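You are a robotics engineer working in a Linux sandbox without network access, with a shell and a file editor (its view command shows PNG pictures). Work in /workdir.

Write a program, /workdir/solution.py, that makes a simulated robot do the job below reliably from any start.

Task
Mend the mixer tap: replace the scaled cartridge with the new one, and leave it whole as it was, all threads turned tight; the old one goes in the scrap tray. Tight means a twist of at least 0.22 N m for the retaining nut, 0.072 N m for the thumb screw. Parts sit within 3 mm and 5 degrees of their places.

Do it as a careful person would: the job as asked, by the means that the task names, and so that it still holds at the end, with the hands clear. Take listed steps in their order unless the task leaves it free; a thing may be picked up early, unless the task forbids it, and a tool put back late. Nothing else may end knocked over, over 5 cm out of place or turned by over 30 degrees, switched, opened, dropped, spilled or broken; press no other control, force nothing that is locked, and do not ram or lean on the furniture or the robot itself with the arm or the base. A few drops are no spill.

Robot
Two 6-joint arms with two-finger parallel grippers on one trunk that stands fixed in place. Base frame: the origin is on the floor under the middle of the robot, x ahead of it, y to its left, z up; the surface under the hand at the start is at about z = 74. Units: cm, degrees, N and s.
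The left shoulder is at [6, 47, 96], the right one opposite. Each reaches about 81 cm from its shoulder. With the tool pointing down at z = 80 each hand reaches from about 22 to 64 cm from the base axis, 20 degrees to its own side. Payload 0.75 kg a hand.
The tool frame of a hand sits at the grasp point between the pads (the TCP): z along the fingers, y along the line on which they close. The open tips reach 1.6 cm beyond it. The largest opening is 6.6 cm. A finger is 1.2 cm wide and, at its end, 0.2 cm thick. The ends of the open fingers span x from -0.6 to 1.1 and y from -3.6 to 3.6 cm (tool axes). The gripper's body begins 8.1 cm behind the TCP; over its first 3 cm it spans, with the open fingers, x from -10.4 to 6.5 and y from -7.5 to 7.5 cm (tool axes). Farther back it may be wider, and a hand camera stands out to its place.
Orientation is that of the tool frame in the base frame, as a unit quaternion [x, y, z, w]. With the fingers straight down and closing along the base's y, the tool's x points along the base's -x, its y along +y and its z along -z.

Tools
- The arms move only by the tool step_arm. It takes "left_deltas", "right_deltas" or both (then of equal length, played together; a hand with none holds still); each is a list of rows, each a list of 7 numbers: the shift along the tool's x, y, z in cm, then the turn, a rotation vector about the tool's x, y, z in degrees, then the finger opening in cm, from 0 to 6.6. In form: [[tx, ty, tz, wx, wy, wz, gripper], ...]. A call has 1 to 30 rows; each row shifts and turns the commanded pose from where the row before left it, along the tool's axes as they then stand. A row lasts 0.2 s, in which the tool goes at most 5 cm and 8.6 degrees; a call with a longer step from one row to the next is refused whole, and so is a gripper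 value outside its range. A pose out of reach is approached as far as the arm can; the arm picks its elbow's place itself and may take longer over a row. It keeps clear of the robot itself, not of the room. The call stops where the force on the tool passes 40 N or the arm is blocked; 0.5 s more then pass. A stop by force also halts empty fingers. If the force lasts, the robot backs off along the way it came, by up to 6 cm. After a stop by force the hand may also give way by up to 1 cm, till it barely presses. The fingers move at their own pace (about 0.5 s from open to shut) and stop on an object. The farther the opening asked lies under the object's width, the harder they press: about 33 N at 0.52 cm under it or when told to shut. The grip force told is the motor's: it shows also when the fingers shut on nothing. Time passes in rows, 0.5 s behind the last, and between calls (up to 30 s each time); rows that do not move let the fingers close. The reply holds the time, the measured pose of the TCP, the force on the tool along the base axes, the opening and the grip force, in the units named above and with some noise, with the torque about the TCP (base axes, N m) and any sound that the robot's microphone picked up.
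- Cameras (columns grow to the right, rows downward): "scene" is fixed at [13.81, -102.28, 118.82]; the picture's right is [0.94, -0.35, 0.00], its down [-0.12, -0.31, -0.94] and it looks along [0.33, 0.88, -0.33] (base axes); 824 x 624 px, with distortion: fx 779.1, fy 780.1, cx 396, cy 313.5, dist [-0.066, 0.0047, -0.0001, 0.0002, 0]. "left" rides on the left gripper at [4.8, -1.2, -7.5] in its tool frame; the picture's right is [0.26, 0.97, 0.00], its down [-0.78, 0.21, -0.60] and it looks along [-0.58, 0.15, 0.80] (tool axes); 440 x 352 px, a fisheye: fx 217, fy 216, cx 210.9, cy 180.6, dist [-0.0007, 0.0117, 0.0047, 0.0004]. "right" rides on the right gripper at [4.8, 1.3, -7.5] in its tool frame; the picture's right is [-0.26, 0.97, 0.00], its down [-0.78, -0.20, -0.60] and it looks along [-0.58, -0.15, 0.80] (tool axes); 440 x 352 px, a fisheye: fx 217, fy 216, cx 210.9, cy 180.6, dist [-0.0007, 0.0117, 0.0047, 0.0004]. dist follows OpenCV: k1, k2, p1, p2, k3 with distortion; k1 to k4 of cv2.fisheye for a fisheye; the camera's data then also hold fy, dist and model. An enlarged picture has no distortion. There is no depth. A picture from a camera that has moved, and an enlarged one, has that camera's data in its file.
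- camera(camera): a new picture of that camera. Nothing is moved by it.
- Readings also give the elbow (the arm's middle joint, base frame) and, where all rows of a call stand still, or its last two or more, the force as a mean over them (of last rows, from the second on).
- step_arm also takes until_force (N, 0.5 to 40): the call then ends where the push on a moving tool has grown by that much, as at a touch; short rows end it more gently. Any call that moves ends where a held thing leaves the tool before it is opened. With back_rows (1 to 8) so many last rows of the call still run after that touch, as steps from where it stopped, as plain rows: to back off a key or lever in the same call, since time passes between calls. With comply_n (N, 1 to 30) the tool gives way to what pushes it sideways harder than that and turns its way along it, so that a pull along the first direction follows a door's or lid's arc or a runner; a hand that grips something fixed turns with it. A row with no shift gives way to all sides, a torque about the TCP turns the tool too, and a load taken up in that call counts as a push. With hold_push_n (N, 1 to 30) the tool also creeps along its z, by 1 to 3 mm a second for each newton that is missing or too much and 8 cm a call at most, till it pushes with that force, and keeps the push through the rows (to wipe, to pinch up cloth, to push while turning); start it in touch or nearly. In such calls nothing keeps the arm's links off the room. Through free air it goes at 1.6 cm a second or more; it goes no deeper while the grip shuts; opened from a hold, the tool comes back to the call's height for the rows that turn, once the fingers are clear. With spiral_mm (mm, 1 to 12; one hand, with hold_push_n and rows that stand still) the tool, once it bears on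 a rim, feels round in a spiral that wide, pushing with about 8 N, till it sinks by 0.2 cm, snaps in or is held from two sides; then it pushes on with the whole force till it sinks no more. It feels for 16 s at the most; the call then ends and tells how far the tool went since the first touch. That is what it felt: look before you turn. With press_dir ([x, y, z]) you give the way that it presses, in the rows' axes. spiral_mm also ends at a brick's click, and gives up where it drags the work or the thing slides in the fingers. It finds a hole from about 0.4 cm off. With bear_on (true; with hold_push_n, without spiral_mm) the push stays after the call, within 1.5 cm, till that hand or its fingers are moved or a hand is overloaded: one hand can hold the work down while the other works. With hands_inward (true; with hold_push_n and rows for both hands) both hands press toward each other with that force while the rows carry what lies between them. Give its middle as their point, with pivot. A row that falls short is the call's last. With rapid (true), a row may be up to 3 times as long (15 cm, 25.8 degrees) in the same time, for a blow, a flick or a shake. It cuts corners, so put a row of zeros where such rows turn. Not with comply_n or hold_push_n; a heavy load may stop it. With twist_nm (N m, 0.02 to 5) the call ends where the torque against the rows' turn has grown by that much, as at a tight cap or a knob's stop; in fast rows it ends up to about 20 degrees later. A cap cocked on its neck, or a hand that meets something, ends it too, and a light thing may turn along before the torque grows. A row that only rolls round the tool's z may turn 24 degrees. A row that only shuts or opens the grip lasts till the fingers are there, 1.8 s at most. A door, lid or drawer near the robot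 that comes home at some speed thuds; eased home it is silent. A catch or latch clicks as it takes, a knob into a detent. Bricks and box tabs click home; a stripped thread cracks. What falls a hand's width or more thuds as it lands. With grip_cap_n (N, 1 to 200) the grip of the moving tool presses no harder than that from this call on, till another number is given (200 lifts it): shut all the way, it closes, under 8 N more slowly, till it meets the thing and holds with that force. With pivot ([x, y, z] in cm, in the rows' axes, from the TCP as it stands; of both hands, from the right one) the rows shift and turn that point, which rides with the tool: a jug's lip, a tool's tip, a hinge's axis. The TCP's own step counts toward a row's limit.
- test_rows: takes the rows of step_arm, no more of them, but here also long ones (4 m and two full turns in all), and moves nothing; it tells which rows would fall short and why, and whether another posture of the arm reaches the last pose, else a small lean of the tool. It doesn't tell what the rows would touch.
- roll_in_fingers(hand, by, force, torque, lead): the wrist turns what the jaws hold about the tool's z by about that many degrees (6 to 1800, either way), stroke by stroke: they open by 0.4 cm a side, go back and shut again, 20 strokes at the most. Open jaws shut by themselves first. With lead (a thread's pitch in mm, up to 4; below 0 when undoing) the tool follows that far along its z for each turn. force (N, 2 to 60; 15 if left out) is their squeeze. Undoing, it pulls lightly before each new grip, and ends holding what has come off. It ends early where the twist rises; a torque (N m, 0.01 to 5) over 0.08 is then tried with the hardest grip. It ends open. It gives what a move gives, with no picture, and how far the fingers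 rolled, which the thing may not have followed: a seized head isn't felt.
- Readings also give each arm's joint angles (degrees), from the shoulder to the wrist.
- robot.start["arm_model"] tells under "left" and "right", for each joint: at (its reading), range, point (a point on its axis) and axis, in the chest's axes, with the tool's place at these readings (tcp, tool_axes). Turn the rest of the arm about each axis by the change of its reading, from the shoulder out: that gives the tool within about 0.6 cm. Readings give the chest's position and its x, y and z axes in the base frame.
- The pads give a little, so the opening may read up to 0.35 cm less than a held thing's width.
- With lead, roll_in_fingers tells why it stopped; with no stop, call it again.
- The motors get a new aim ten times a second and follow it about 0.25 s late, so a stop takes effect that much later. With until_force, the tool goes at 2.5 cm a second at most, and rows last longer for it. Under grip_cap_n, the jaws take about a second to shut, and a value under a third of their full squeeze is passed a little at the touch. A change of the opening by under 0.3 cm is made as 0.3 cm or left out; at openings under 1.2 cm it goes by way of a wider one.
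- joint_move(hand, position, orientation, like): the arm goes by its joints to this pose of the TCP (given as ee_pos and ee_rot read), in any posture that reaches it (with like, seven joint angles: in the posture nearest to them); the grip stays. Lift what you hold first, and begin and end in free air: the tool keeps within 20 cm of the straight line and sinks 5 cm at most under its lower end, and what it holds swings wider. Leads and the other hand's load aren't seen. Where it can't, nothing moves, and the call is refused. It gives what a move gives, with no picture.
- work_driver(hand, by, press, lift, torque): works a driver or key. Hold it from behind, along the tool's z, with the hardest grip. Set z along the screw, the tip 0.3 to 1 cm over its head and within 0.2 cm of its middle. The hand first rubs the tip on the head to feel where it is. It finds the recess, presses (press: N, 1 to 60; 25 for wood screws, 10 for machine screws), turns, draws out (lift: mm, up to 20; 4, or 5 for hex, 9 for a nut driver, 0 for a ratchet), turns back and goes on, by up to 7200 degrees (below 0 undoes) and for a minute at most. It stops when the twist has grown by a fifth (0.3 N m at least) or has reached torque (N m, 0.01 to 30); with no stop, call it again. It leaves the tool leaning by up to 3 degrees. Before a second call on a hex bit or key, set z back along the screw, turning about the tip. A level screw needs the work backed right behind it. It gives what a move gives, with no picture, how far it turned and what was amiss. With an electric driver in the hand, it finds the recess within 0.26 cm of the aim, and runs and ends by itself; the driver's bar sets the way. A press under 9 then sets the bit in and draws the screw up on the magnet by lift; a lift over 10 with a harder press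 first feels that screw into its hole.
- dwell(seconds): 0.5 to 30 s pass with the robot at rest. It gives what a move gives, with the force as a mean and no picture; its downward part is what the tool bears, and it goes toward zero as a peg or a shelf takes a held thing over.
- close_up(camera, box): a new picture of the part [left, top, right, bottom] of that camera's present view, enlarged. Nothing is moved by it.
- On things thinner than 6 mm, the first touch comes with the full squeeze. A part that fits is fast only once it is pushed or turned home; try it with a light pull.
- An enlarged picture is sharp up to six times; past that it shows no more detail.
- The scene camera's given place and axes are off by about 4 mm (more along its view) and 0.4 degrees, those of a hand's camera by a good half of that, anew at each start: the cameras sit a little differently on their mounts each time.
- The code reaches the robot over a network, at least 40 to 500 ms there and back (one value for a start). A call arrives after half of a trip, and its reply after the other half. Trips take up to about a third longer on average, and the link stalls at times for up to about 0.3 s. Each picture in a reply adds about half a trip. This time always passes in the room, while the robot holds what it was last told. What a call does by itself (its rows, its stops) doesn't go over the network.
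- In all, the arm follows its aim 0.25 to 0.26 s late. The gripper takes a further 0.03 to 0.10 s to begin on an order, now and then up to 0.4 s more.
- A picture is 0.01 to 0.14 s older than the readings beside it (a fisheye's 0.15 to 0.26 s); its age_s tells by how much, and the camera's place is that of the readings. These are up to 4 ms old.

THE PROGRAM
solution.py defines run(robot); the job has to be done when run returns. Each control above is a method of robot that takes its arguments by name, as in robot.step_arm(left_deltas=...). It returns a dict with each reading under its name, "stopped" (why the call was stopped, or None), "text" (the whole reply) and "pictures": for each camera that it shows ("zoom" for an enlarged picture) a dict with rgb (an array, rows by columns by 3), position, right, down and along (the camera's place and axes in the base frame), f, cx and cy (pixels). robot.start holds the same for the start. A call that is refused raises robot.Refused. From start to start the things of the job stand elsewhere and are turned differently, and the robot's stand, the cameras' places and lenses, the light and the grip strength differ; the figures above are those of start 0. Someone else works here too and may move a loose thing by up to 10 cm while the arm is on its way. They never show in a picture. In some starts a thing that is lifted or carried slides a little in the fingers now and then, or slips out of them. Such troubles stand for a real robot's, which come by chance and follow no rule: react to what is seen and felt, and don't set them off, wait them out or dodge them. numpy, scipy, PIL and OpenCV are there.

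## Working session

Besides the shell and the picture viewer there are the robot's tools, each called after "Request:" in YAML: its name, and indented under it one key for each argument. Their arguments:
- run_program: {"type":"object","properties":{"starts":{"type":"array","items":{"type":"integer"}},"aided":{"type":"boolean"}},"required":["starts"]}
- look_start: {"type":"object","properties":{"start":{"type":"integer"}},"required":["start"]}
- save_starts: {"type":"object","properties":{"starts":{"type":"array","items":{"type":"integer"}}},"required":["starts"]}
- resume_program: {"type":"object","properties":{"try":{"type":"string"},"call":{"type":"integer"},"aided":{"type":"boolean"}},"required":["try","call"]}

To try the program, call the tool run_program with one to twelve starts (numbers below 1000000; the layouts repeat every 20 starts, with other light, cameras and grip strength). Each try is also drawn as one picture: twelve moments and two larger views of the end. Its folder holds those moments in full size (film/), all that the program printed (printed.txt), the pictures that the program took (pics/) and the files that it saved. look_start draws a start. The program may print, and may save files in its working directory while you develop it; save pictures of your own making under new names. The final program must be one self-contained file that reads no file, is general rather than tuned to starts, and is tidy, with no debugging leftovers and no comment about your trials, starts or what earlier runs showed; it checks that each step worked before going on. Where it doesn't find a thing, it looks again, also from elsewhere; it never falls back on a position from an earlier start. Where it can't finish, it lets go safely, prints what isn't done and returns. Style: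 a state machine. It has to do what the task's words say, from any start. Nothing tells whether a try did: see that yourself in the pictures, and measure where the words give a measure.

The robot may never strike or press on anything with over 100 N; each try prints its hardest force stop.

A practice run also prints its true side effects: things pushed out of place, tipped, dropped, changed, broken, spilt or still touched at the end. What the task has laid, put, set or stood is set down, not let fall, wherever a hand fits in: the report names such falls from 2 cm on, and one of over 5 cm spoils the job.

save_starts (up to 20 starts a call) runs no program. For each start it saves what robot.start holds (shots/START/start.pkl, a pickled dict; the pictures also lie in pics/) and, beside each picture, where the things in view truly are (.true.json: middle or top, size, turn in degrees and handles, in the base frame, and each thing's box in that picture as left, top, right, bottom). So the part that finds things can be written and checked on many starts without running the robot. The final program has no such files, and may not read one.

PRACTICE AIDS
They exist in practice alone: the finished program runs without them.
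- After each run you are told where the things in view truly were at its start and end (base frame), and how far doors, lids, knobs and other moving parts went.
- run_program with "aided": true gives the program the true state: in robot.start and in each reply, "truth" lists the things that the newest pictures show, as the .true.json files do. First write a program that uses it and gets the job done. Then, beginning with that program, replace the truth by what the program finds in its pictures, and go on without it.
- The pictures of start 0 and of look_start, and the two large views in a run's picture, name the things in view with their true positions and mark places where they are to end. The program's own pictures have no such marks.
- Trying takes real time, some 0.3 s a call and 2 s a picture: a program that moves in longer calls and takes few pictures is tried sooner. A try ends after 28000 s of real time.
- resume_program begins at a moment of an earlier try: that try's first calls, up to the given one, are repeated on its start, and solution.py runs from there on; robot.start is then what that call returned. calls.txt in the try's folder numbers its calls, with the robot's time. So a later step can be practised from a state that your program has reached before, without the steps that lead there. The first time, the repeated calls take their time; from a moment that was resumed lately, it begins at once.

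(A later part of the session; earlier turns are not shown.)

```bash
cd /workdir/dev; cat src/00_head.py src/10_geometry.py src/20_belief.py src/30_shapes.py
```

```text
"""Mends the mixer tap: strips it, swaps the cartridge, and builds it up again.

Units are cm, degrees, N and s. A frame is a 4 x 4 matrix; a twist is a small shift and a small turn, six numbers.
"""
import contextlib
import copy
from typing import NamedTuple

import cv2
import numpy as np
from scipy.spatial import ConvexHull
from scipy.spatial.transform import Rotation


# ---------------------------------------------------------------- frames

def frame(rotation=np.eye(3), origin=(0, 0, 0)):
    result = np.eye(4)
    result[:3, :3] = rotation
    result[:3, 3] = origin
    return result


def shift(x=0.0, y=0.0, z=0.0):
    return frame(origin=(x, y, z))


def turn(x=0.0, y=0.0, z=0.0):
    return frame(cv2.Rodrigues(np.radians(np.array([x, y, z], float)))[0])


def invert(pose):
    return frame(pose[:3, :3].T, -pose[:3, :3].T @ pose[:3, 3])


def apply(pose, points):
    return np.asarray(points) @ pose[:3, :3].T + pose[:3, 3]


def from_twist(twist):
    return shift(*twist[:3]) @ turn(*twist[3:])


def to_twist(pose):
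    return np.r_[pose[:3, 3], Rotation.from_matrix(pose[:3, :3]).as_rotvec(degrees=True)]


def carry(pose):
    """The matrix that restates a twist of a frame as the twist of another frame fixed in it at `pose`."""
    x, y, z = np.radians(pose[:3, 3])
    back = pose[:3, :3].T
    return np.block([[back, back @ np.array([[0, z, -y], [-z, 0, x], [y, -x, 0]])], [np.zeros((3, 3)), back]])


def heading(pose):
    return np.degrees(np.arctan2(pose[1, 0], pose[0, 0]))


def wrap(angle, period=360.0):
    return (angle + period / 2) % period - period / 2


def norm(vector):
    return float(np.linalg.norm(vector))


DOWN = turn(y=180)


class Chain:
    """Kinematics of one arm, from the model that the robot gives of itself."""
    JOINTS = [0, 1, 3, 4, 5, 6]
    SPARE = 1.4    # reach that is left unused: a stretched arm is hard to steer

    def __init__(self, start, side):
        model = start["arm_model"][side]
        chest = np.array(start["chest position"])
        self.home = np.array(model["at"])[self.JOINTS]
        self.limits = np.array(model["range"])[self.JOINTS]
        self.points = np.array(model["point"])[self.JOINTS] + chest
        axes = np.array(model["axis"])[self.JOINTS]
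        self.axes = axes / np.linalg.norm(axes, axis=1, keepdims=True)
        self.tool = frame(Rotation.from_matrix(np.array(model["tool_axes"]).T).as_matrix(), model["tcp"] + chest)
        self.shoulder = self.points[1]
        self.wrist = apply(invert(self.tool), self.points[4])
        self.reach = norm(self.points[2] - self.points[1]) + norm(self.points[4] - self.points[2]) - self.SPARE

    def forward(self, joints):
        """The tool's pose, and its twist per degree of each joint."""
        pose, axes, points = np.eye(4), [], []
        for axis, point, angle in zip(self.axes, self.points, joints - self.home):
            axes.append(pose[:3, :3] @ axis)
            points.append(apply(pose, point))
            step = turn(*(axis * angle))
            step[:3, 3] = point - step[:3, :3] @ point
            pose = pose @ step
        pose = pose @ self.tool
        sweep = np.radians(np.cross(axes, pose[:3, 3] - np.array(points)))
        return pose, np.vstack([(sweep @ pose[:3, :3]).T, (np.array(axes) @ pose[:3, :3]).T])

    def inverse(self, pose, joints):
        joints = np.array(joints, float)
        for _ in range(40):
            at, jacobian = self.forward(joints)
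            step = np.linalg.solve(jacobian.T @ jacobian + 1e-6 * np.eye(6), jacobian.T @ to_twist(invert(at) @ pose))
            joints += step / max(1.0, np.abs(step).max() / 15)
            if np.abs(step).max() < 1e-3:
                break
        return joints


# ---------------------------------------------------------------- what is known of every pose

class Belief:
    """A Kalman filter over a tree of frames: the arms with their errors, the cameras and the things of the job.

    An arm is the branch "base" (its stand), "joints" (the reading, bent by unknown joint offsets), the tool
    itself (a little slack that changes with posture) and "eye" (the camera on its mount).
    """
    SLACK = np.array([0.03, 0.03, 0.03, 0.08, 0.08, 0.08])

    def __init__(self):
        self.covariance = np.zeros((0, 0))
        self.block, self.parent, self.local = {}, {}, {}
        self.chains, self.offsets, self.readings = {}, {}, {}

    def put(self, name, parent, pose, sigma):
        """Enters a frame, forgetting what was known of it."""
        if name not in self.block:
            size = len(self.covariance)
            self.block[name] = slice(size, size + 6)
            self.covariance = np.pad(self.covariance, (0, 6))
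        self.covariance[self.block[name]] = 0
        self.covariance[:, self.block[name]] = 0
        self.parent[name], self.local[name] = parent, pose
        self.loosen(name, sigma)

    def loosen(self, name, doubt):
        """Adds to a frame's uncertainty: six sigmas, or a covariance."""
        self.covariance[self.block[name], self.block[name]] += np.diag(np.square(doubt)) if np.ndim(doubt) == 1 else doubt

    def add_arm(self, side, chain, mount):
        self.chains[side], self.offsets[side + " joints"] = chain, np.zeros(6)
        self.put(side + " base", None, shift(*chain.shoulder), [0.6, 0.6, 0.3, 0.25, 0.25, 0.1])
        self.put(side + " joints", side + " base", None, [0.8, 1.0, 1.2, 2.0, 3.0, 3.0])
        self.put(side, side + " joints", np.eye(4), self.SLACK)
        self.put(side + " eye", side, mount, [0.15, 0.15, 0.2, 0.25, 0.25, 0.25])

    def read(self, side, pose, joints):
        """Takes a new reading of an arm; what was known of its slack fades as the posture changes."""
        if side in self.readings:
            travel = norm((joints - self.readings[side][1]) * [1, 1, 1, 0.5, 0.5, 0.2])
            keep = np.exp(-travel / 25)
            self.local[side] = from_twist(keep * to_twist(self.local[side]))
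            self.covariance[self.block[side]] *= keep
            self.covariance[:, self.block[side]] *= keep
            self.loosen(side, self.SLACK * np.sqrt(1 - keep ** 2))
        self.readings[side] = pose, joints

    def world(self, name):
        """A frame's pose in the base frame, and how its twist depends on the filter's errors."""
        if name is None:
            return np.eye(4), np.zeros((6, len(self.covariance)))
        local, own = self.local[name], np.eye(6)
        if name in self.offsets:
            side = name.split()[0]
            chain, (reading, joints) = self.chains[side], self.readings[side]
            bent, own = chain.forward(joints + self.offsets[name])
            local = shift(*-chain.shoulder) @ bent @ invert(chain.forward(joints)[0]) @ reading
        pose, jacobian = self.world(self.parent[name])
        jacobian = carry(local) @ jacobian
        jacobian[:, self.block[name]] += own
        return pose @ local, jacobian

    def relative(self, name, seen_from):
        (pose, jacobian), (origin, origin_jacobian) = self.world(name), self.world(seen_from)
        pose = invert(origin) @ pose
        return pose, jacobian - carry(pose) @ origin_jacobian

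    def pose(self, name, seen_from=None):
        return self.relative(name, seen_from)[0]

    def spread(self, name, seen_from=None):
        jacobian = self.relative(name, seen_from)[1]
        return jacobian @ self.covariance @ jacobian.T

    def attach(self, name, parent, sigma):
        """Makes a thing ride with another frame from now on, where it is now."""
        pose, jacobian = self.relative(name, parent)
        change = np.eye(len(self.covariance))
        change[self.block[name]] = jacobian
        self.covariance = change @ self.covariance @ change.T
        self.parent[name], self.local[name] = parent, pose
        self.loosen(name, sigma)

    def update(self, name, seen_from, information, pull):
        """Takes in a measurement of a relative pose, given as the cost e'He/2 - g'e of its twist e."""
        jacobian = self.relative(name, seen_from)[1]
        cross = self.covariance @ jacobian.T
        gain = cross @ np.linalg.inv(np.eye(6) + information @ jacobian @ cross)
        self.covariance -= gain @ information @ cross.T
        self.covariance = (self.covariance + self.covariance.T) / 2
        correction = gain @ pull
        for other, block in self.block.items():
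            if other in self.offsets:
                self.offsets[other] += correction[block]
            else:
                self.local[other] = self.local[other] @ from_twist(correction[block])

    def snapshot(self):
        return copy.deepcopy(vars(self))

    def restore(self, snapshot):
        vars(self).update(copy.deepcopy(snapshot))

    def know(self, name, seen_from, pose, sigma):
        """Takes in that a frame stands at `pose`; an infinite sigma leaves that part free."""
        information = np.diag(1 / np.square(sigma))
        self.update(name, seen_from, information, information @ to_twist(invert(self.pose(name, seen_from)) @ pose))


# ---------------------------------------------------------------- shapes

ANY = (0.0, 0.0, 0.0)
COOL = (-1.0, 0.0, 1.0)
RED = (1.0, -1.0, 0.0)
BRASS = (0.5, 0.5, -1.0)
BROWN = (1.5, -2.3, 0.5)
DARK = (-0.33, -0.33, -0.33)


def prism(outline, bottom, top):
    return [(x, y, z) for x, y in outline for z in (bottom, top)]


def oblong(half_x, half_y, y=0.0):
    return [(-half_x, y - half_y), (half_x, y - half_y), (half_x, y + half_y), (-half_x, y + half_y)]


def ring(radius, count=24):
    angles = np.arange(count) * 2 * np.pi / count
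    return radius * np.c_[np.cos(angles), np.sin(angles)]


class Shape:
    """The edges that a thing shows and the convex solids that it hides others with, in its own frame.

    An edge point is a row of place, direction, outward side and tint: the mix of log colours in which the
    inside is stronger than the outside, or ANY for an edge of unknown look. The thing looks the same after a
    turn by `period` degrees (0: after any turn), and is told from what it stands on by its marked edges.
    A `rough` shape is so many times less exact than the others.
    """

    def __init__(self, period=0, rough=1.0):
        self.period, self.rough = period, rough
        self.rows, self.marks, self.walls, self.solids, self.corners = [], [], [], [], np.zeros((0, 3))

    def solid(self, points):
        self.solids.append(np.unique(ConvexHull(points).equations.round(6), axis=0))
        self.corners = np.vstack([self.corners, points])
        return self

    def mark(self, tint, last=1):
        """Marks the edges that were added last."""
        self.marks += [np.c_[rows[:, :9], np.tile(tint, (len(rows), 1))] for rows in self.rows[-last:]]
        return self

    def line(self, a, b, outward, tint=ANY, step=0.2):
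        self.rows.append(self.segment(a, b, outward, tint, step))
        return self

    @staticmethod
    def segment(a, b, outward, tint, step):
        a, b = np.array(a, float), np.array(b, float)
        count = max(2, int(norm(b - a) / step))
        along = (np.arange(count)[:, None] + 1) / (count + 1)
        return np.c_[a + (b - a) * along, np.tile(np.r_[(b - a) / norm(b - a), outward, tint], (count, 1))]

    def loop(self, outline, z, tint=ANY, step=0.2, corner=0.0):
        for a, b in zip(np.array(outline), np.roll(outline, -1, axis=0)):
            x, y = along = (b - a) / norm(b - a)
            self.line((*(a + corner * along), z), (*(b - corner * along), z), (y, -x, 0), tint, step)
        return self

    def circle(self, radius, z, tint=ANY, centre=(0, 0)):
        unit = ring(1.0, int(np.clip(radius * 30, 16, 60)))
        zero = np.zeros(len(unit))
        self.rows.append(np.c_[centre + radius * unit, zero + z, -unit[:, 1], unit[:, 0], zero, unit, zero,
                               np.tile(tint, (len(unit), 1))])
        return self

    def round(self, bottom, top, radius, top_radius=None, tint=None):
        """A cylinder or cone about the z axis; with a tint, its outline counts as an edge."""
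        top_radius = top_radius or radius
        if tint is not None:
            self.walls.append((bottom, top, radius, top_radius, tint))
        return self.solid([(*p, bottom) for p in ring(radius)] + [(*p, top) for p in ring(top_radius)])

    def edges(self, eye):
        rows = list(self.rows)
        for bottom, top, radius, top_radius, tint in self.walls:
            reach = radius + (top_radius - radius) * (eye[2] - bottom) / (top - bottom)
            if abs(reach) < norm(eye[:2]):
                for side in (-1, 1):
                    angle = np.arctan2(eye[1], eye[0]) + side * np.arccos(reach / norm(eye[:2]))
                    out = np.array([np.cos(angle), np.sin(angle)])
                    rows.append(self.segment((*out * radius, bottom), (*out * top_radius, top), (*out, 0), tint, 0.15))
        return np.vstack(rows)

    def distance(self, points):
        return min((points @ planes[:, :3].T + planes[:, 3]).max(axis=1).min() for planes in self.solids)

    def hides(self, points, eye, margin):
        hidden = np.zeros(len(points), bool)
        for planes in self.solids:
            height = points @ planes[:, :3].T + planes[:, 3] - margin
            rate = (eye - points) @ planes[:, :3].T + 1e-12
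            crossing = -height / rate
            enter = np.where(rate < 0, crossing, 0).max(axis=1)
            hidden |= np.maximum(enter, 0) < np.minimum(np.where(rate > 0, crossing, 1).min(axis=1), 1)
        return hidden


def finger_shape(width):
    shape = Shape()
    for side in (-1, 1):
        def at(x, y, z):
            return x, side * (width / 2 + y), z
        shape.solid([at(x, y, z) for z, xs, ys in ((1.6, (-0.15, 0.87), (0, 0.25)), (-1.5, (-1.25, 1.45), (0.25, 1.55)),
                                                   (-6, (-2.8, 2.3), (0.6, 3.5))) for x in xs for y in ys])
        shape.line(at(0.863, 0.274, 1.4), at(1.447, 1.545, -1.5), (1, side, 0), DARK)
        if width > 3.7:
            shape.line(at(0.05, 0, 1.6), at(0.7, 0, 1.6), (0, -side, 0.3), DARK, 0.1)
            shape.line(at(-0.268, 0.025, 1.3), at(-1.238, 0.293, -1.5), (-0.3, -side, 0), DARK)
    return shape


def hand_points(width):
    """Points on the fingers, the camera and the gripper's body."""
    fingers = finger_shape(width).corners
    between = (fingers.reshape(2, 3, 4, 3)[:, 1:] + fingers.reshape(2, 3, 4, 3)[:, :-1]).reshape(-1, 3) / 2
    body = [(x, y, -8.1) for x in np.linspace(-10.4, 6.5, 7) for y in np.linspace(-7.5, 7.5, 6)]
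    return np.vstack([fingers, between, body, prism([(x, y) for x in (3.5, 7) for y in (-3, 0, 3)], -8, -5.8)])


def tray_shape(half_x, half_y, height, period, tint, mark):
    shape = Shape(period, 10).loop(oblong(half_x, half_y), height - 0.2, tint, 0.5, 1.8).mark(mark, 4)
    for side in (-1, 1):
        shape.solid(prism([(side * x, y) for x in (half_x - 0.4, half_x - 0.1) for y in (-half_y, half_y)], 0, height - 0.2))
        shape.solid(prism([(x, side * y) for y in (half_y - 0.4, half_y - 0.1) for x in (-half_x, half_x)], 0, height - 0.2))
    return shape


def tap_shape(rough):
    shape = Shape(180, rough).loop(oblong(8.0, 7.5), 0.37, COOL, 0.3).mark(COOL, 4).solid(prism(oblong(7.9, 7.4), 0, 0.3))
    shape.solid(prism(oblong(4.7, 3.7), 0.4, 4.2)).round(4, 12.3, 2.52)
    return shape.solid(prism(oblong(1.7, 5.8, -5.8), 6, 10.5)) if rough == 1 else shape


def lever_shape():
    shape = Shape(360).round(0, 2.2, 2.05, 1.97).solid([(x, y, z + rise) for x in (-1.1, 1.1) for z in (1.4, 1.95)
                                                        for y, rise in ((-1.5, 0), (-8.7, 0.75))])
    shape.circle(1.96, 2.2).line((1.15, -2.4, 2), (1.04, -6.5, 2.4), (1, 0, 0)).line((-1.15, -2.4, 2), (-1.04, -6.5, 2.4), (-1, 0, 0))
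    return shape.mark(COOL, 3).circle(0.28, 2.27).circle(0.225, 2.15, COOL, (0.5, -3.07)).circle(0.225, 2.15, RED, (-0.5, -3.07))


def cartridge_shape(tint, mark):
    shape = Shape(180).round(0, 3.35, 1.74, tint=tint).circle(1.74, 3.35).mark(mark).circle(1.74, 0.05, tint)
    shape.round(3.35, 4.72, 1.195, tint=ANY).circle(1.195, 3.5).circle(1.195, 4.72).loop(oblong(0.27, 0.27), 6.55, DARK, 0.1).mark(DARK, 4)
    shape.solid(prism(oblong(0.5, 0.5), 4.7, 6.55)).loop(oblong(0.5, 0.5), 6.6, ANY, 0.1).loop(oblong(0.5, 0.5), 4.72, ANY, 0.1)
    for side in (-1, 1):
        shape.solid(prism([(side * x, y) for x in (1.65, 2.0) for y in (-0.38, 0.38)], 2.7, 3.45))
        shape.line((side * 2.0, -0.38, 3.45), (side * 2.0, 0.38, 3.45), (side, 0, 0), ANY, 0.05)
        shape.line((side * 1.65, -0.38, 3.45), (side * 1.65, 0.38, 3.45), (-side, 0, 0), ANY, 0.08)
        for y in (-0.38, 0.38):
            shape.line((side * 1.7, y, 3.45), (side * 2.0, y, 3.45), (0, np.sign(y), 0), ANY, 0.05)
    return shape


TABLE_Z = 74.0
FLOOR = 0.4

SHAPES = {
    "plate": tap_shape(10),
    "tap": tap_shape(1),
    "neck": Shape().round(0, 0.9, 2.0).circle(2.63, 0).circle(2.025, 0.9, BRASS),
    "tray": tray_shape(12.6, 12.6, 1.6, 90, ANY, BROWN),
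    "holder": Shape().round(0, 1.3, 1.2, tint=COOL).circle(1.2, 1.3, COOL).circle(1.2, 0, COOL).circle(0.24, 1.2, DARK),
    "scrap": tray_shape(7.5, 6, 3, 180, RED, RED),
    "cover": Shape().round(0, 1.28, 1.195, 1.165, ANY).circle(1.165, 1.28).mark(COOL).circle(1.195, 0),
    "screw": Shape().round(0, 0.77, 0.79, tint=BRASS).circle(0.79, 0.77).mark(BRASS).circle(0.69, 0.9),
    "lever": lever_shape(),
    "dome": Shape().round(0, 1.65, 2.64).round(1.65, 2.52, 2.64, 2.13).circle(2.64, 1.65).circle(2.13, 2.52).mark(COOL).circle(1.32, 2.7),
    "nut": Shape().round(0, 1.6, 2.33).circle(2.33, 1.6).mark(BRASS).circle(1.27, 1.6).mark(DARK),
    "old": cartridge_shape(ANY, DARK),
    "new": cartridge_shape(COOL, COOL),
}
```

```bash
cd /workdir/dev; cat src/40_vision.py src/50_arm.py
```

```text
# ---------------------------------------------------------------- pictures

class View:
    """One picture, and the lens that it was taken through."""

    def __init__(self, picture):
        self.rgb = picture["rgb"]
        self.light = self.rgb.astype(np.float32) + 12
        self.size = np.array(self.rgb.shape[1::-1])
        self.focus = np.array([picture["f"], picture.get("fy", picture["f"])])
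        self.centre = np.array([picture["cx"], picture["cy"]])
        self.fisheye = picture.get("model") == "fisheye"
        self.dist = np.array(picture.get("dist", np.zeros(5)), float)
        axes = np.array([picture["right"], picture["down"], picture["along"]]).T
        self.pose = frame(Rotation.from_matrix(axes).as_matrix(), picture["position"])

    def project(self, points):
        k = self.dist
        if self.fisheye:
            radius = np.linalg.norm(points[..., :2], axis=-1, keepdims=True) + 1e-9
            angle = np.arctan2(radius, points[..., 2:])
            flat = points[..., :2] / radius * angle * np.polyval([*k[::-1], 1], np.minimum(angle, 1.4) ** 2)
        else:
            flat = points[..., :2] / np.maximum(points[..., 2:], 1e-2)
            flat = flat * np.polyval([k[1], k[0], 1], np.minimum(np.sum(flat ** 2, axis=-1, keepdims=True), 1))
        return flat * self.focus + self.centre

    def inside(self, pixels, border=3):
        return np.all((pixels > border) & (pixels < self.size - 1 - border), axis=-1)

    def sample(self, pixels, image):
        return cv2.remap(image, pixels.astype(np.float32), None, cv2.INTER_LINEAR, borderMode=cv2.BORDER_REPLICATE)

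    def slopes(self, blur):
        """The picture, blurred by about so many pixels, and its slopes to the right and downward."""
        smooth = cv2.GaussianBlur(self.light, (0, 0), blur)
        return smooth, *(cv2.Sobel(smooth, -1, x, 1 - x, ksize=1, scale=blur / 2) for x in (1, 0))

    def edginess(self, pixels, normal, tint, blur, close=False):
        """How much each of a row of pixels per edge point looks like that edge.

        Slopes count against the brightness at each pixel, or for a `close` row against its mean, which is exacter.
        """
        level, by_x, by_y = (self.sample(pixels, image) for image in self.slopes(blur))
        level = level.mean(axis=1, keepdims=True) if close else level
        nx, ny = normal.T[:, :, None, None].astype(np.float32)
        across, along = (by_x * nx + by_y * ny) / level, (by_y * nx - by_x * ny) / level
        tinted = -np.einsum("npc,nc->np", across, tint) - np.abs(np.einsum("npc,nc->np", along, tint))
        plain = np.subtract(*(np.sqrt(np.einsum("npc,npc->np", slope, slope)) for slope in (across, along))) / 1.7
        return np.where(tint.any(axis=1)[:, None], tinted, plain)

    def candidates(self, shape, ground, reach, headings, blockers):
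        """The likeliest poses of a shape within `reach` of the origin of the frame `ground`, standing on its xy plane."""
        marks = np.vstack(shape.marks)
        marks = marks[::max(1, len(marks) // 40)]
        size = np.linalg.norm(marks[:, :2], axis=1).max()
        step = float(np.clip(size / 10, 0.15, 0.8))
        shades = np.log(self.slopes(1.0)[0])
        for other, pose in blockers:
            shades[self.covered(other, pose)] = np.nan
        shades[[0, -1]] = shades[:, [0, -1]] = np.nan
        rim = int(size / step) + 3
        ticks = step * np.arange(-int(reach / step) - rim, int(reach / step) + rim + 1)
        grid = np.stack(np.meshgrid(ticks, ticks, 0.0, indexing="ij"), axis=-1)[:, :, 0]
        keys = [(round(mark[2] * 2) / 2, *mark[9:]) for mark in marks]
        plans = {key: self.sample(self.project(apply(ground @ shift(z=key[0]), grid)), shades) @ np.float32(key[1:]) / 0.2
                 for key in set(keys)}
        spots = grid[rim:-rim, rim:-rim, :2]
        scores = np.zeros((len(headings), *spots.shape[:2]), np.float32)
        for score, angle in zip(scores, headings):
            sides = (apply(turn(z=angle), marks[:, :3] + side * step * marks[:, 6:9]) for side in (-1, 1))
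            for key, *cells in zip(keys, *(np.round(side[:, :2] / step).astype(int) + rim for side in sides)):
                inner, outer = (plans[key][i:i + len(spots), j:j + len(spots)] for i, j in cells)
                score += cv2.patchNaNs(np.tanh(inner - outer), 0) / len(marks)
        scores[:, np.linalg.norm(spots, axis=-1) > reach] = 0
        poses = []
        for _ in range(8):
            angle, *spot = best = np.unravel_index(scores.argmax(), scores.shape)
            if scores[best] > 0.2:
                poses.append(shift(*spots[tuple(spot)]) @ turn(z=headings[angle]))
            scores[:, np.linalg.norm(spots - spots[tuple(spot)], axis=-1) < 6 * step] = 0
        return poses

    def covered(self, shape, pose):
        """Which pixels a shape covers."""
        small = np.stack(np.meshgrid(*(np.arange(0, size, 4.0) for size in self.size)), axis=-1)
        flat = ((small - self.centre) / self.focus).reshape(-1, 2)
        angle = np.linalg.norm(flat, axis=1, keepdims=True) + 1e-9
        rays = np.c_[flat / angle * np.sin(angle), np.cos(angle)] if self.fisheye else np.c_[flat, np.ones(len(flat))]
        mask = shape.hides(apply(invert(pose), 100 * rays), invert(pose)[:3, 3], 0.2).reshape(small.shape[:2])
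        return cv2.resize(mask.astype(np.uint8), tuple(self.size), interpolation=cv2.INTER_NEAREST) > 0

    def box_for(self, points):
        """The part of this fisheye's view whose enlargement just holds the points."""
        flat = np.clip(points[:, :2] / np.maximum(points[:, 2:], 1e-2), -1.1, 1.1)
        middle, half = (flat.max(axis=0) + flat.min(axis=0)) / 2, np.ptp(flat, axis=0).max() / 2
        want = np.r_[middle - half, middle + half]
        aim = want.copy()
        for _ in range(12):
            sides = self.project(np.array([[aim[0], middle[1], 1], [middle[0], aim[1], 1],
                                           [aim[2], middle[1], 1], [middle[0], aim[3], 1]]))
            box = np.clip(sides[range(4), [0, 1, 0, 1]], 0, np.tile(self.size, 2))
            corners = (box[[[0, 1], [2, 1], [2, 3], [0, 3]]] - self.centre) / self.focus
            got = cv2.fisheye.undistortPoints(corners[:, None], np.eye(3), self.dist)[:, 0]
            aim = np.clip(aim + 0.6 * (want - np.r_[got.min(axis=0), got.max(axis=0)]), -1.2, 1.2)
        return [int(value) for value in np.round(box)]


class Fit:
    """Lays a shape's edges onto those in a picture, starting from a pose in the camera's frame and its covariance."""
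    CONTRAST = 0.03
    BIAS = np.array([0.015, 0.015, 0.03, 0.3, 0.3, 0.1])

    def __init__(self, view, shape, pose, covariance, blockers):
        self.view, self.shape, self.pose, self.blockers = view, shape, pose, blockers
        ray = np.r_[0.004 * invert(pose)[:3, 3], 0, 0, 0]
        self.bias = (np.diag(self.BIAS ** 2) + np.outer(ray, ray)) * shape.rough ** 2
        self.prior = covariance + self.bias
        self.twist = np.zeros(6)
        self.share, self.count, self.surprise = 0.0, 0, 0.0
        if self.search():
            for reach in (4.0, 2.5, 2.0):
                self.refine(reach)

    def trace(self):
        """The visible edge points at the present twist: pixel, outward normal, tint and motion per twist."""
        pose = self.pose @ from_twist(self.twist)
        eye = invert(pose)[:3, 3]
        rows = self.shape.edges(eye)
        seen = apply(pose, rows[:, :3])
        shown = ~self.shape.hides(rows[:, :3], eye, -0.03) & (seen[:, 2] > 1) & self.view.inside(self.view.project(seen))
        for shape, other in self.blockers:
            shown &= ~shape.hides(apply(invert(other), seen), invert(other)[:3, 3], 0.06)
        rows = rows[shown]

        def pixels(points, twist=np.zeros(6)):
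            return self.view.project(apply(pose @ from_twist(twist), points))
        at = pixels(rows[:, :3])
        along = pixels(rows[:, :3] + 0.01 * rows[:, 3:6]) - at
        normal = along[:, ::-1] * [1, -1] / (np.linalg.norm(along, axis=1, keepdims=True) + 1e-12)
        normal *= np.sign(np.sum(normal * (pixels(rows[:, :3] + 0.01 * rows[:, 6:9]) - at), axis=1, keepdims=True))
        motion = np.stack([(pixels(rows[:, :3], 0.01 * unit) - at) / 0.01 for unit in np.eye(6)], axis=-1)
        return at, normal, rows[:, 9:], motion

    def search(self):
        """Narrows a cloud of twists down on the best-looking ones, from blurred edges to sharp ones."""
        random = np.random.default_rng(0)
        cloud, stiffness = 2.0 * self.prior, np.linalg.inv(self.prior)
        for _ in range(8):
            at, normal, tint, motion = (part[::1 + len(part) // 120] for part in self.trace())
            if len(at) < 12:
                return False
            across = np.einsum("ni,nij->nj", normal, motion)
            scatter = np.sqrt(np.mean(np.sum(across @ cloud * across, axis=1)))
            if scatter < 1.0:
                break
            steps = random.multivariate_normal(np.zeros(6), cloud, 800)
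            look = self.view.edginess(at[:, None] + steps @ motion.transpose(0, 2, 1), normal, tint, max(1.0, scatter / 4))
            twists = self.twist + steps
            score = 100 * np.tanh(look / (2 * self.CONTRAST)).mean(axis=0) - np.sum(twists @ stiffness * twists, axis=1) / 2
            best = twists[np.argsort(score)[-30:]]
            self.twist, cloud = best.mean(axis=0), 1.5 * np.cov(best.T) + 0.05 * cloud
        return True

    def refine(self, reach):
        at, normal, tint, motion = self.trace()
        if len(at) < 12:
            self.share, self.count = 0.0, 0
            return
        steps = np.arange(-reach - 0.5, reach + 0.6, 0.5)
        look = self.view.edginess(at[:, None] + normal[:, None] * steps[:, None], normal, tint, 1.0, close=True)
        before, here, after = look[:, :-2], look[:, 1:-1], look[:, 2:]
        peaks = np.where((here >= before) & (here >= after), here * (1 - 0.6 * (steps[1:-1] / reach) ** 2), -1)
        pick = np.arange(len(at)), peaks.argmax(axis=1)
        found = (peaks[pick] > 0) & (here[pick] > self.CONTRAST / 2)
        bend = np.minimum(before[pick] - 2 * here[pick] + after[pick], -1e-9)
        across = np.einsum("ni,nij->nj", normal, motion)
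        offset = steps[1:-1][pick[1]] + 0.25 * np.clip((before[pick] - after[pick]) / bend, -2, 2) + across @ self.twist
        for _ in range(4):
            miss = offset - across @ self.twist
            weight = found * np.tanh(here[pick] / self.CONTRAST) / (1 + (miss / (reach / 3)) ** 2) * min(1.0, 100 / len(at))
            information, pull = across.T * weight @ across, across.T @ (weight * offset)
            self.twist = np.linalg.solve(information + np.linalg.inv(self.prior), pull)
        soften = np.linalg.inv(np.eye(6) + information @ self.bias)
        self.information, self.pull = soften @ information, soften @ pull
        self.good = found & (np.abs(miss) < max(1.2, 0.025 * self.view.focus[0] / self.pose[2, 3]))
        self.share, self.count = self.good.mean(), len(at)
        self.surprise = np.sqrt(self.twist @ np.linalg.solve(self.prior, self.twist))

    def evidence(self, covariance):
        """The log likelihood of this fit, if the pose that it started from was as unsure as `covariance`."""
        mixed = np.eye(6) + self.information @ covariance
        return (self.pull @ covariance @ np.linalg.solve(mixed, self.pull) - np.linalg.slogdet(mixed)[1]) / 2

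# ---------------------------------------------------------------- the arms

class Arm:
    """One arm with its fingers and camera. Poses are true ones, as far as the belief knows them."""
    PLAY = np.array([0.09, 0.6, 0.24, 0.15, 0.12, 0.15])
    STIFFNESS = np.array([75, 463, 396, 17, 65, 18])    # of each joint, in N cm per degree
    OPEN = 6.6
    SWING = 162.0
    STEP = 0.2

    def __init__(self, robot, belief, side):
        self.robot, self.belief, self.side = robot, belief, side
        self.chain = Chain(robot.start, side)
        self.lens = View(robot.start["pictures"][side])
        self.mount = invert(self.read_pose(robot.start)) @ self.lens.pose
        belief.add_arm(side, self.chain, self.mount)
        self.eye = side + " eye"
        self.opening = self.OPEN
        self.lead = np.zeros(6)
        self.heard = ""
        self.take(robot.start)

    def read_pose(self, reply):
        return frame(Rotation.from_quat(reply[self.side + "_ee_rot"]).as_matrix(), reply[self.side + "_ee_pos"])

    def take(self, reply):
        reading = self.read_pose(reply)
        self.joints = np.array(reply[self.side + "_joint angles"])[Chain.JOINTS]
        at, jacobian = self.chain.forward(self.joints)
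        self.joints += np.linalg.solve(jacobian.T @ jacobian + 1e-3 * np.eye(6), jacobian.T @ to_twist(invert(at) @ reading))
        self.belief.read(self.side, reading, self.joints)
        self.width, self.squeeze = reply[self.side + "_width"], reply[self.side + "_grasp_force"]
        self.force, self.torque = np.array(reply[self.side + "_force"]), np.array(reply[self.side + "_ft_torque"])
        self.stopped = reply["stopped"]
        self.heard += "".join(line for line in reply["text"].splitlines() if line.startswith("heard"))

    @property
    def pose(self):
        return self.belief.pose(self.side)

    def in_model(self, pose):
        """A true pose of the tool, as the arm's model has it."""
        base = self.belief.local[self.side + " base"] @ shift(*-self.chain.shoulder)
        rest = invert(self.chain.forward(self.joints)[0]) @ self.belief.readings[self.side][0] @ self.belief.local[self.side]
        return invert(base) @ pose @ invert(rest)

    def solve(self, pose, near):
        """The joint readings at which the tool truly has this pose."""
        offsets = self.belief.offsets[self.side + " joints"]
        return self.chain.inverse(self.in_model(pose), near + offsets) - offsets

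    def lack(self, pose):
        """By how much the arm is too short for a pose."""
        return norm(apply(self.in_model(pose), self.chain.wrist) - self.chain.shoulder) - self.chain.reach

    def feasible(self, pose, tip=0.0):
        """The pose, leaning outward about the point `tip` cm ahead of the TCP as far as the arm's reach asks."""
        pivot, bearing = apply(pose, [0, 0, tip]), np.radians(self.bearing(pose))
        for _ in range(6):
            lean = np.degrees(max(0.0, self.lack(pose)) / (norm(self.chain.wrist) + tip))
            pose = shift(*pivot) @ turn(lean * np.sin(bearing), -lean * np.cos(bearing)) @ shift(*-pivot) @ pose
        return pose

    def send(self, rows, **options):
        rows = [[float(value) for value in row] + [float(self.opening)] for row in rows]
        self.take(self.robot.step_arm(**{self.side + "_deltas": rows}, **options))

    def drive(self, path, rest=0, **options):
        """Goes through joint readings, a row each; every joint's aim leads by the play that its friction leaves."""
        before, lead, aims = self.joints, self.lead, [self.joints + self.lead]
        for last, joints in zip([before] + path, path):
            lead = np.clip(lead + (joints - last) * self.PLAY / 0.06, -self.PLAY, self.PLAY)
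            aims.append(joints + lead)
        aimed = [self.chain.forward(aim)[0] for aim in aims + aims[-1:] * rest]
        rows = [to_twist(invert(a) @ b) for a, b in zip(aimed, aimed[1:])]
        for first in range(0, len(rows), 30):
            self.send(rows[first:first + 30], **options)
            if self.stopped:
                self.lead = np.zeros(6)
                return
        moved = (self.joints - before) * np.sign(lead) > 0.06
        self.lead = np.where(moved, lead, np.clip(aims[-1] - self.joints, -0.7 * self.PLAY, 0.7 * self.PLAY))

    def follow(self, poses, **options):
        path = [self.joints]
        for pose in poses:
            last = path[-1]
            joints = self.solve(self.feasible(pose), last)
            step = to_twist(invert(self.chain.forward(last)[0]) @ self.chain.forward(joints)[0])
            count = int(max(norm(step[:3]) / 3.8, norm(step[3:]) / 7.2)) + 1
            path += [last + (joints - last) * (row + 1) / count for row in range(count)]
        self.drive(path[1:], **options)

    def bearing(self, pose):
        return np.degrees(np.arctan2(*(pose[:3, 3] - self.chain.shoulder)[1::-1]))

    def wrist_turn(self, pose):
        """How far the hand is turned, seen from above, from where its last joint is centred."""
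        return wrap(heading(pose @ DOWN) - self.bearing(pose))

    def line(self, target, start=None, pace=3.0):
        """Poses along the straight way to a target, at most `pace` cm apart, that keep the last joint in its range."""
        start = self.pose if start is None else start
        spin = self.wrist_turn(target) - self.wrist_turn(start) + self.bearing(target) - self.bearing(start)
        lean, way = to_twist(invert(turn(z=spin) @ start) @ target)[3:], target[:3, 3] - start[:3, 3]
        count = int(np.ceil(max(norm(way) / pace, (abs(spin) + norm(lean)) / min(6.5, 8 * pace), 1e-3)))
        return [frame((turn(z=spin * part) @ start @ turn(*lean * part))[:3, :3], start[:3, 3] + way * part)
                for part in np.arange(1, count + 1) / count]

    def go(self, target, pace=3.0, **options):
        self.follow(self.line(target, pace=pace), **options)

    def miss(self, target, tip=0.0):
        """How far the point `tip` cm ahead of the TCP is off its place, and the tool off its axes, in the tool's frame."""
        return to_twist(invert(target @ shift(z=tip)) @ self.pose @ shift(z=tip))

    def nudge(self, target, tip=0.0, spin=0.0):
        """A short move by the three big joints alone: the wrist's joints slip by too much at a time."""
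        jacobian = carry(shift(z=tip)) @ self.chain.forward(self.joints)[1]
        step = np.r_[np.linalg.solve(jacobian[:3, :3].T @ jacobian[:3, :3] + 2e-4 * np.eye(3),
                                     -jacobian[:3, :3].T @ self.miss(target, tip)[:3]), 0, 0, spin]
        self.drive([self.joints + step / 2, self.joints + step])

    def settle(self, target, tip=0.0, within=0.07):
        """Brings the point `tip` cm ahead of the TCP to its place, asking less as it goes on, and tells whether it did."""
        target, lag = self.feasible(target, tip), np.zeros(2)
        for attempt in range(20):
            miss, ease = self.miss(target, tip), min(1 + attempt / 8, 2.2)
            if norm(miss[3:]) > ease * (0.6 + 4 * within):
                self.go(target, pace=0.5)
            elif norm(miss[:2]) > ease * within or abs(miss[2]) > ease * max(within, 0.14):
                self.nudge(target, tip)
            else:
                return True
            lag = 0.8 * lag + self.miss(target, tip)[:2]
            if self.stopped or self.force[2] > 13 or norm(lag) > 1.1:
                break
        return False

    def creep(self, rise, force, over=None, tip=0.0, spin=0.0):
        """Goes up (or down) in short steps until something holds against it with that force, and then eases off.

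        With `over`, a pose, it keeps above that; with `spin`, it turns by so much a step while it is held back.
        It tells whether it got all the way.
        """
        sign, goal = np.sign(rise), self.pose[2, 3] + rise
        free, lag = 2.0, 0.0
        for _ in range(int(abs(rise) / self.STEP) + 12):
            before = self.pose
            if sign * (goal - before[2, 3]) < 0.05:
                return True
            length = min(self.STEP, abs(goal - before[2, 3]) + 0.04)
            base = before if over is None or lag > 0.15 else shift(z=before[2, 3] - over[2, 3]) @ over
            self.nudge(shift(z=sign * length) @ base, tip, spin * (lag > 0.3 and abs(self.joints[5] + spin) < self.SWING))
            gain, against = sign * (self.pose[2, 3] - before[2, 3]), -sign * self.force[2]
            lag = max(0.0, lag + length - gain)
            if gain > 0.6 * length and against < 6:
                free, lag = max(against, 1.0), 0.0
            elif self.stopped or against > free + force:
                break
        if not self.stopped:
            self.send([np.r_[self.pose[2, :3] * -sign * min(lag, 0.5 + force / 12), 0, 0, 0]])
        return sign * (goal - self.pose[2, 3]) < 0.05

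    def press(self, force):
        """Bears straight down on what the fingers touch with that force, by the give of each joint, and eases off."""
        pose, jacobian = self.chain.forward(self.joints)
        give = np.degrees(jacobian[:3].T @ pose[2, :3]) * -force / self.STIFFNESS
        self.drive([self.joints + give * part for part in (0.2, 0.4, 0.6, 0.75, 0.9, 1, 1, 1, 1, 0.6, 0.3, 0)])

    def roll(self, angle, step=24.0, **options):
        """Turns the last joint alone."""
        count = int(np.ceil(abs(angle) / step))
        for first in range(0, count, 30):
            self.send([[0, 0, 0, 0, 0, angle / count]] * min(30, count - first), **options)
            if self.stopped:
                return

    def grip(self, opening, **options):
        self.opening = opening
        self.send([np.zeros(6)], **options)

    def picture(self, points=None):
        """The camera's whole view, or the enlarged part of it that holds the points (given in the camera's frame)."""
        if points is None:
            view = View(self.robot.camera(camera=self.side)["pictures"][self.side])
        else:
            view = View(self.robot.close_up(camera=self.side, box=self.lens.box_for(points))["pictures"]["zoom"])
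        self.belief.read(self.side, view.pose @ invert(self.mount), self.joints)
        return view
```

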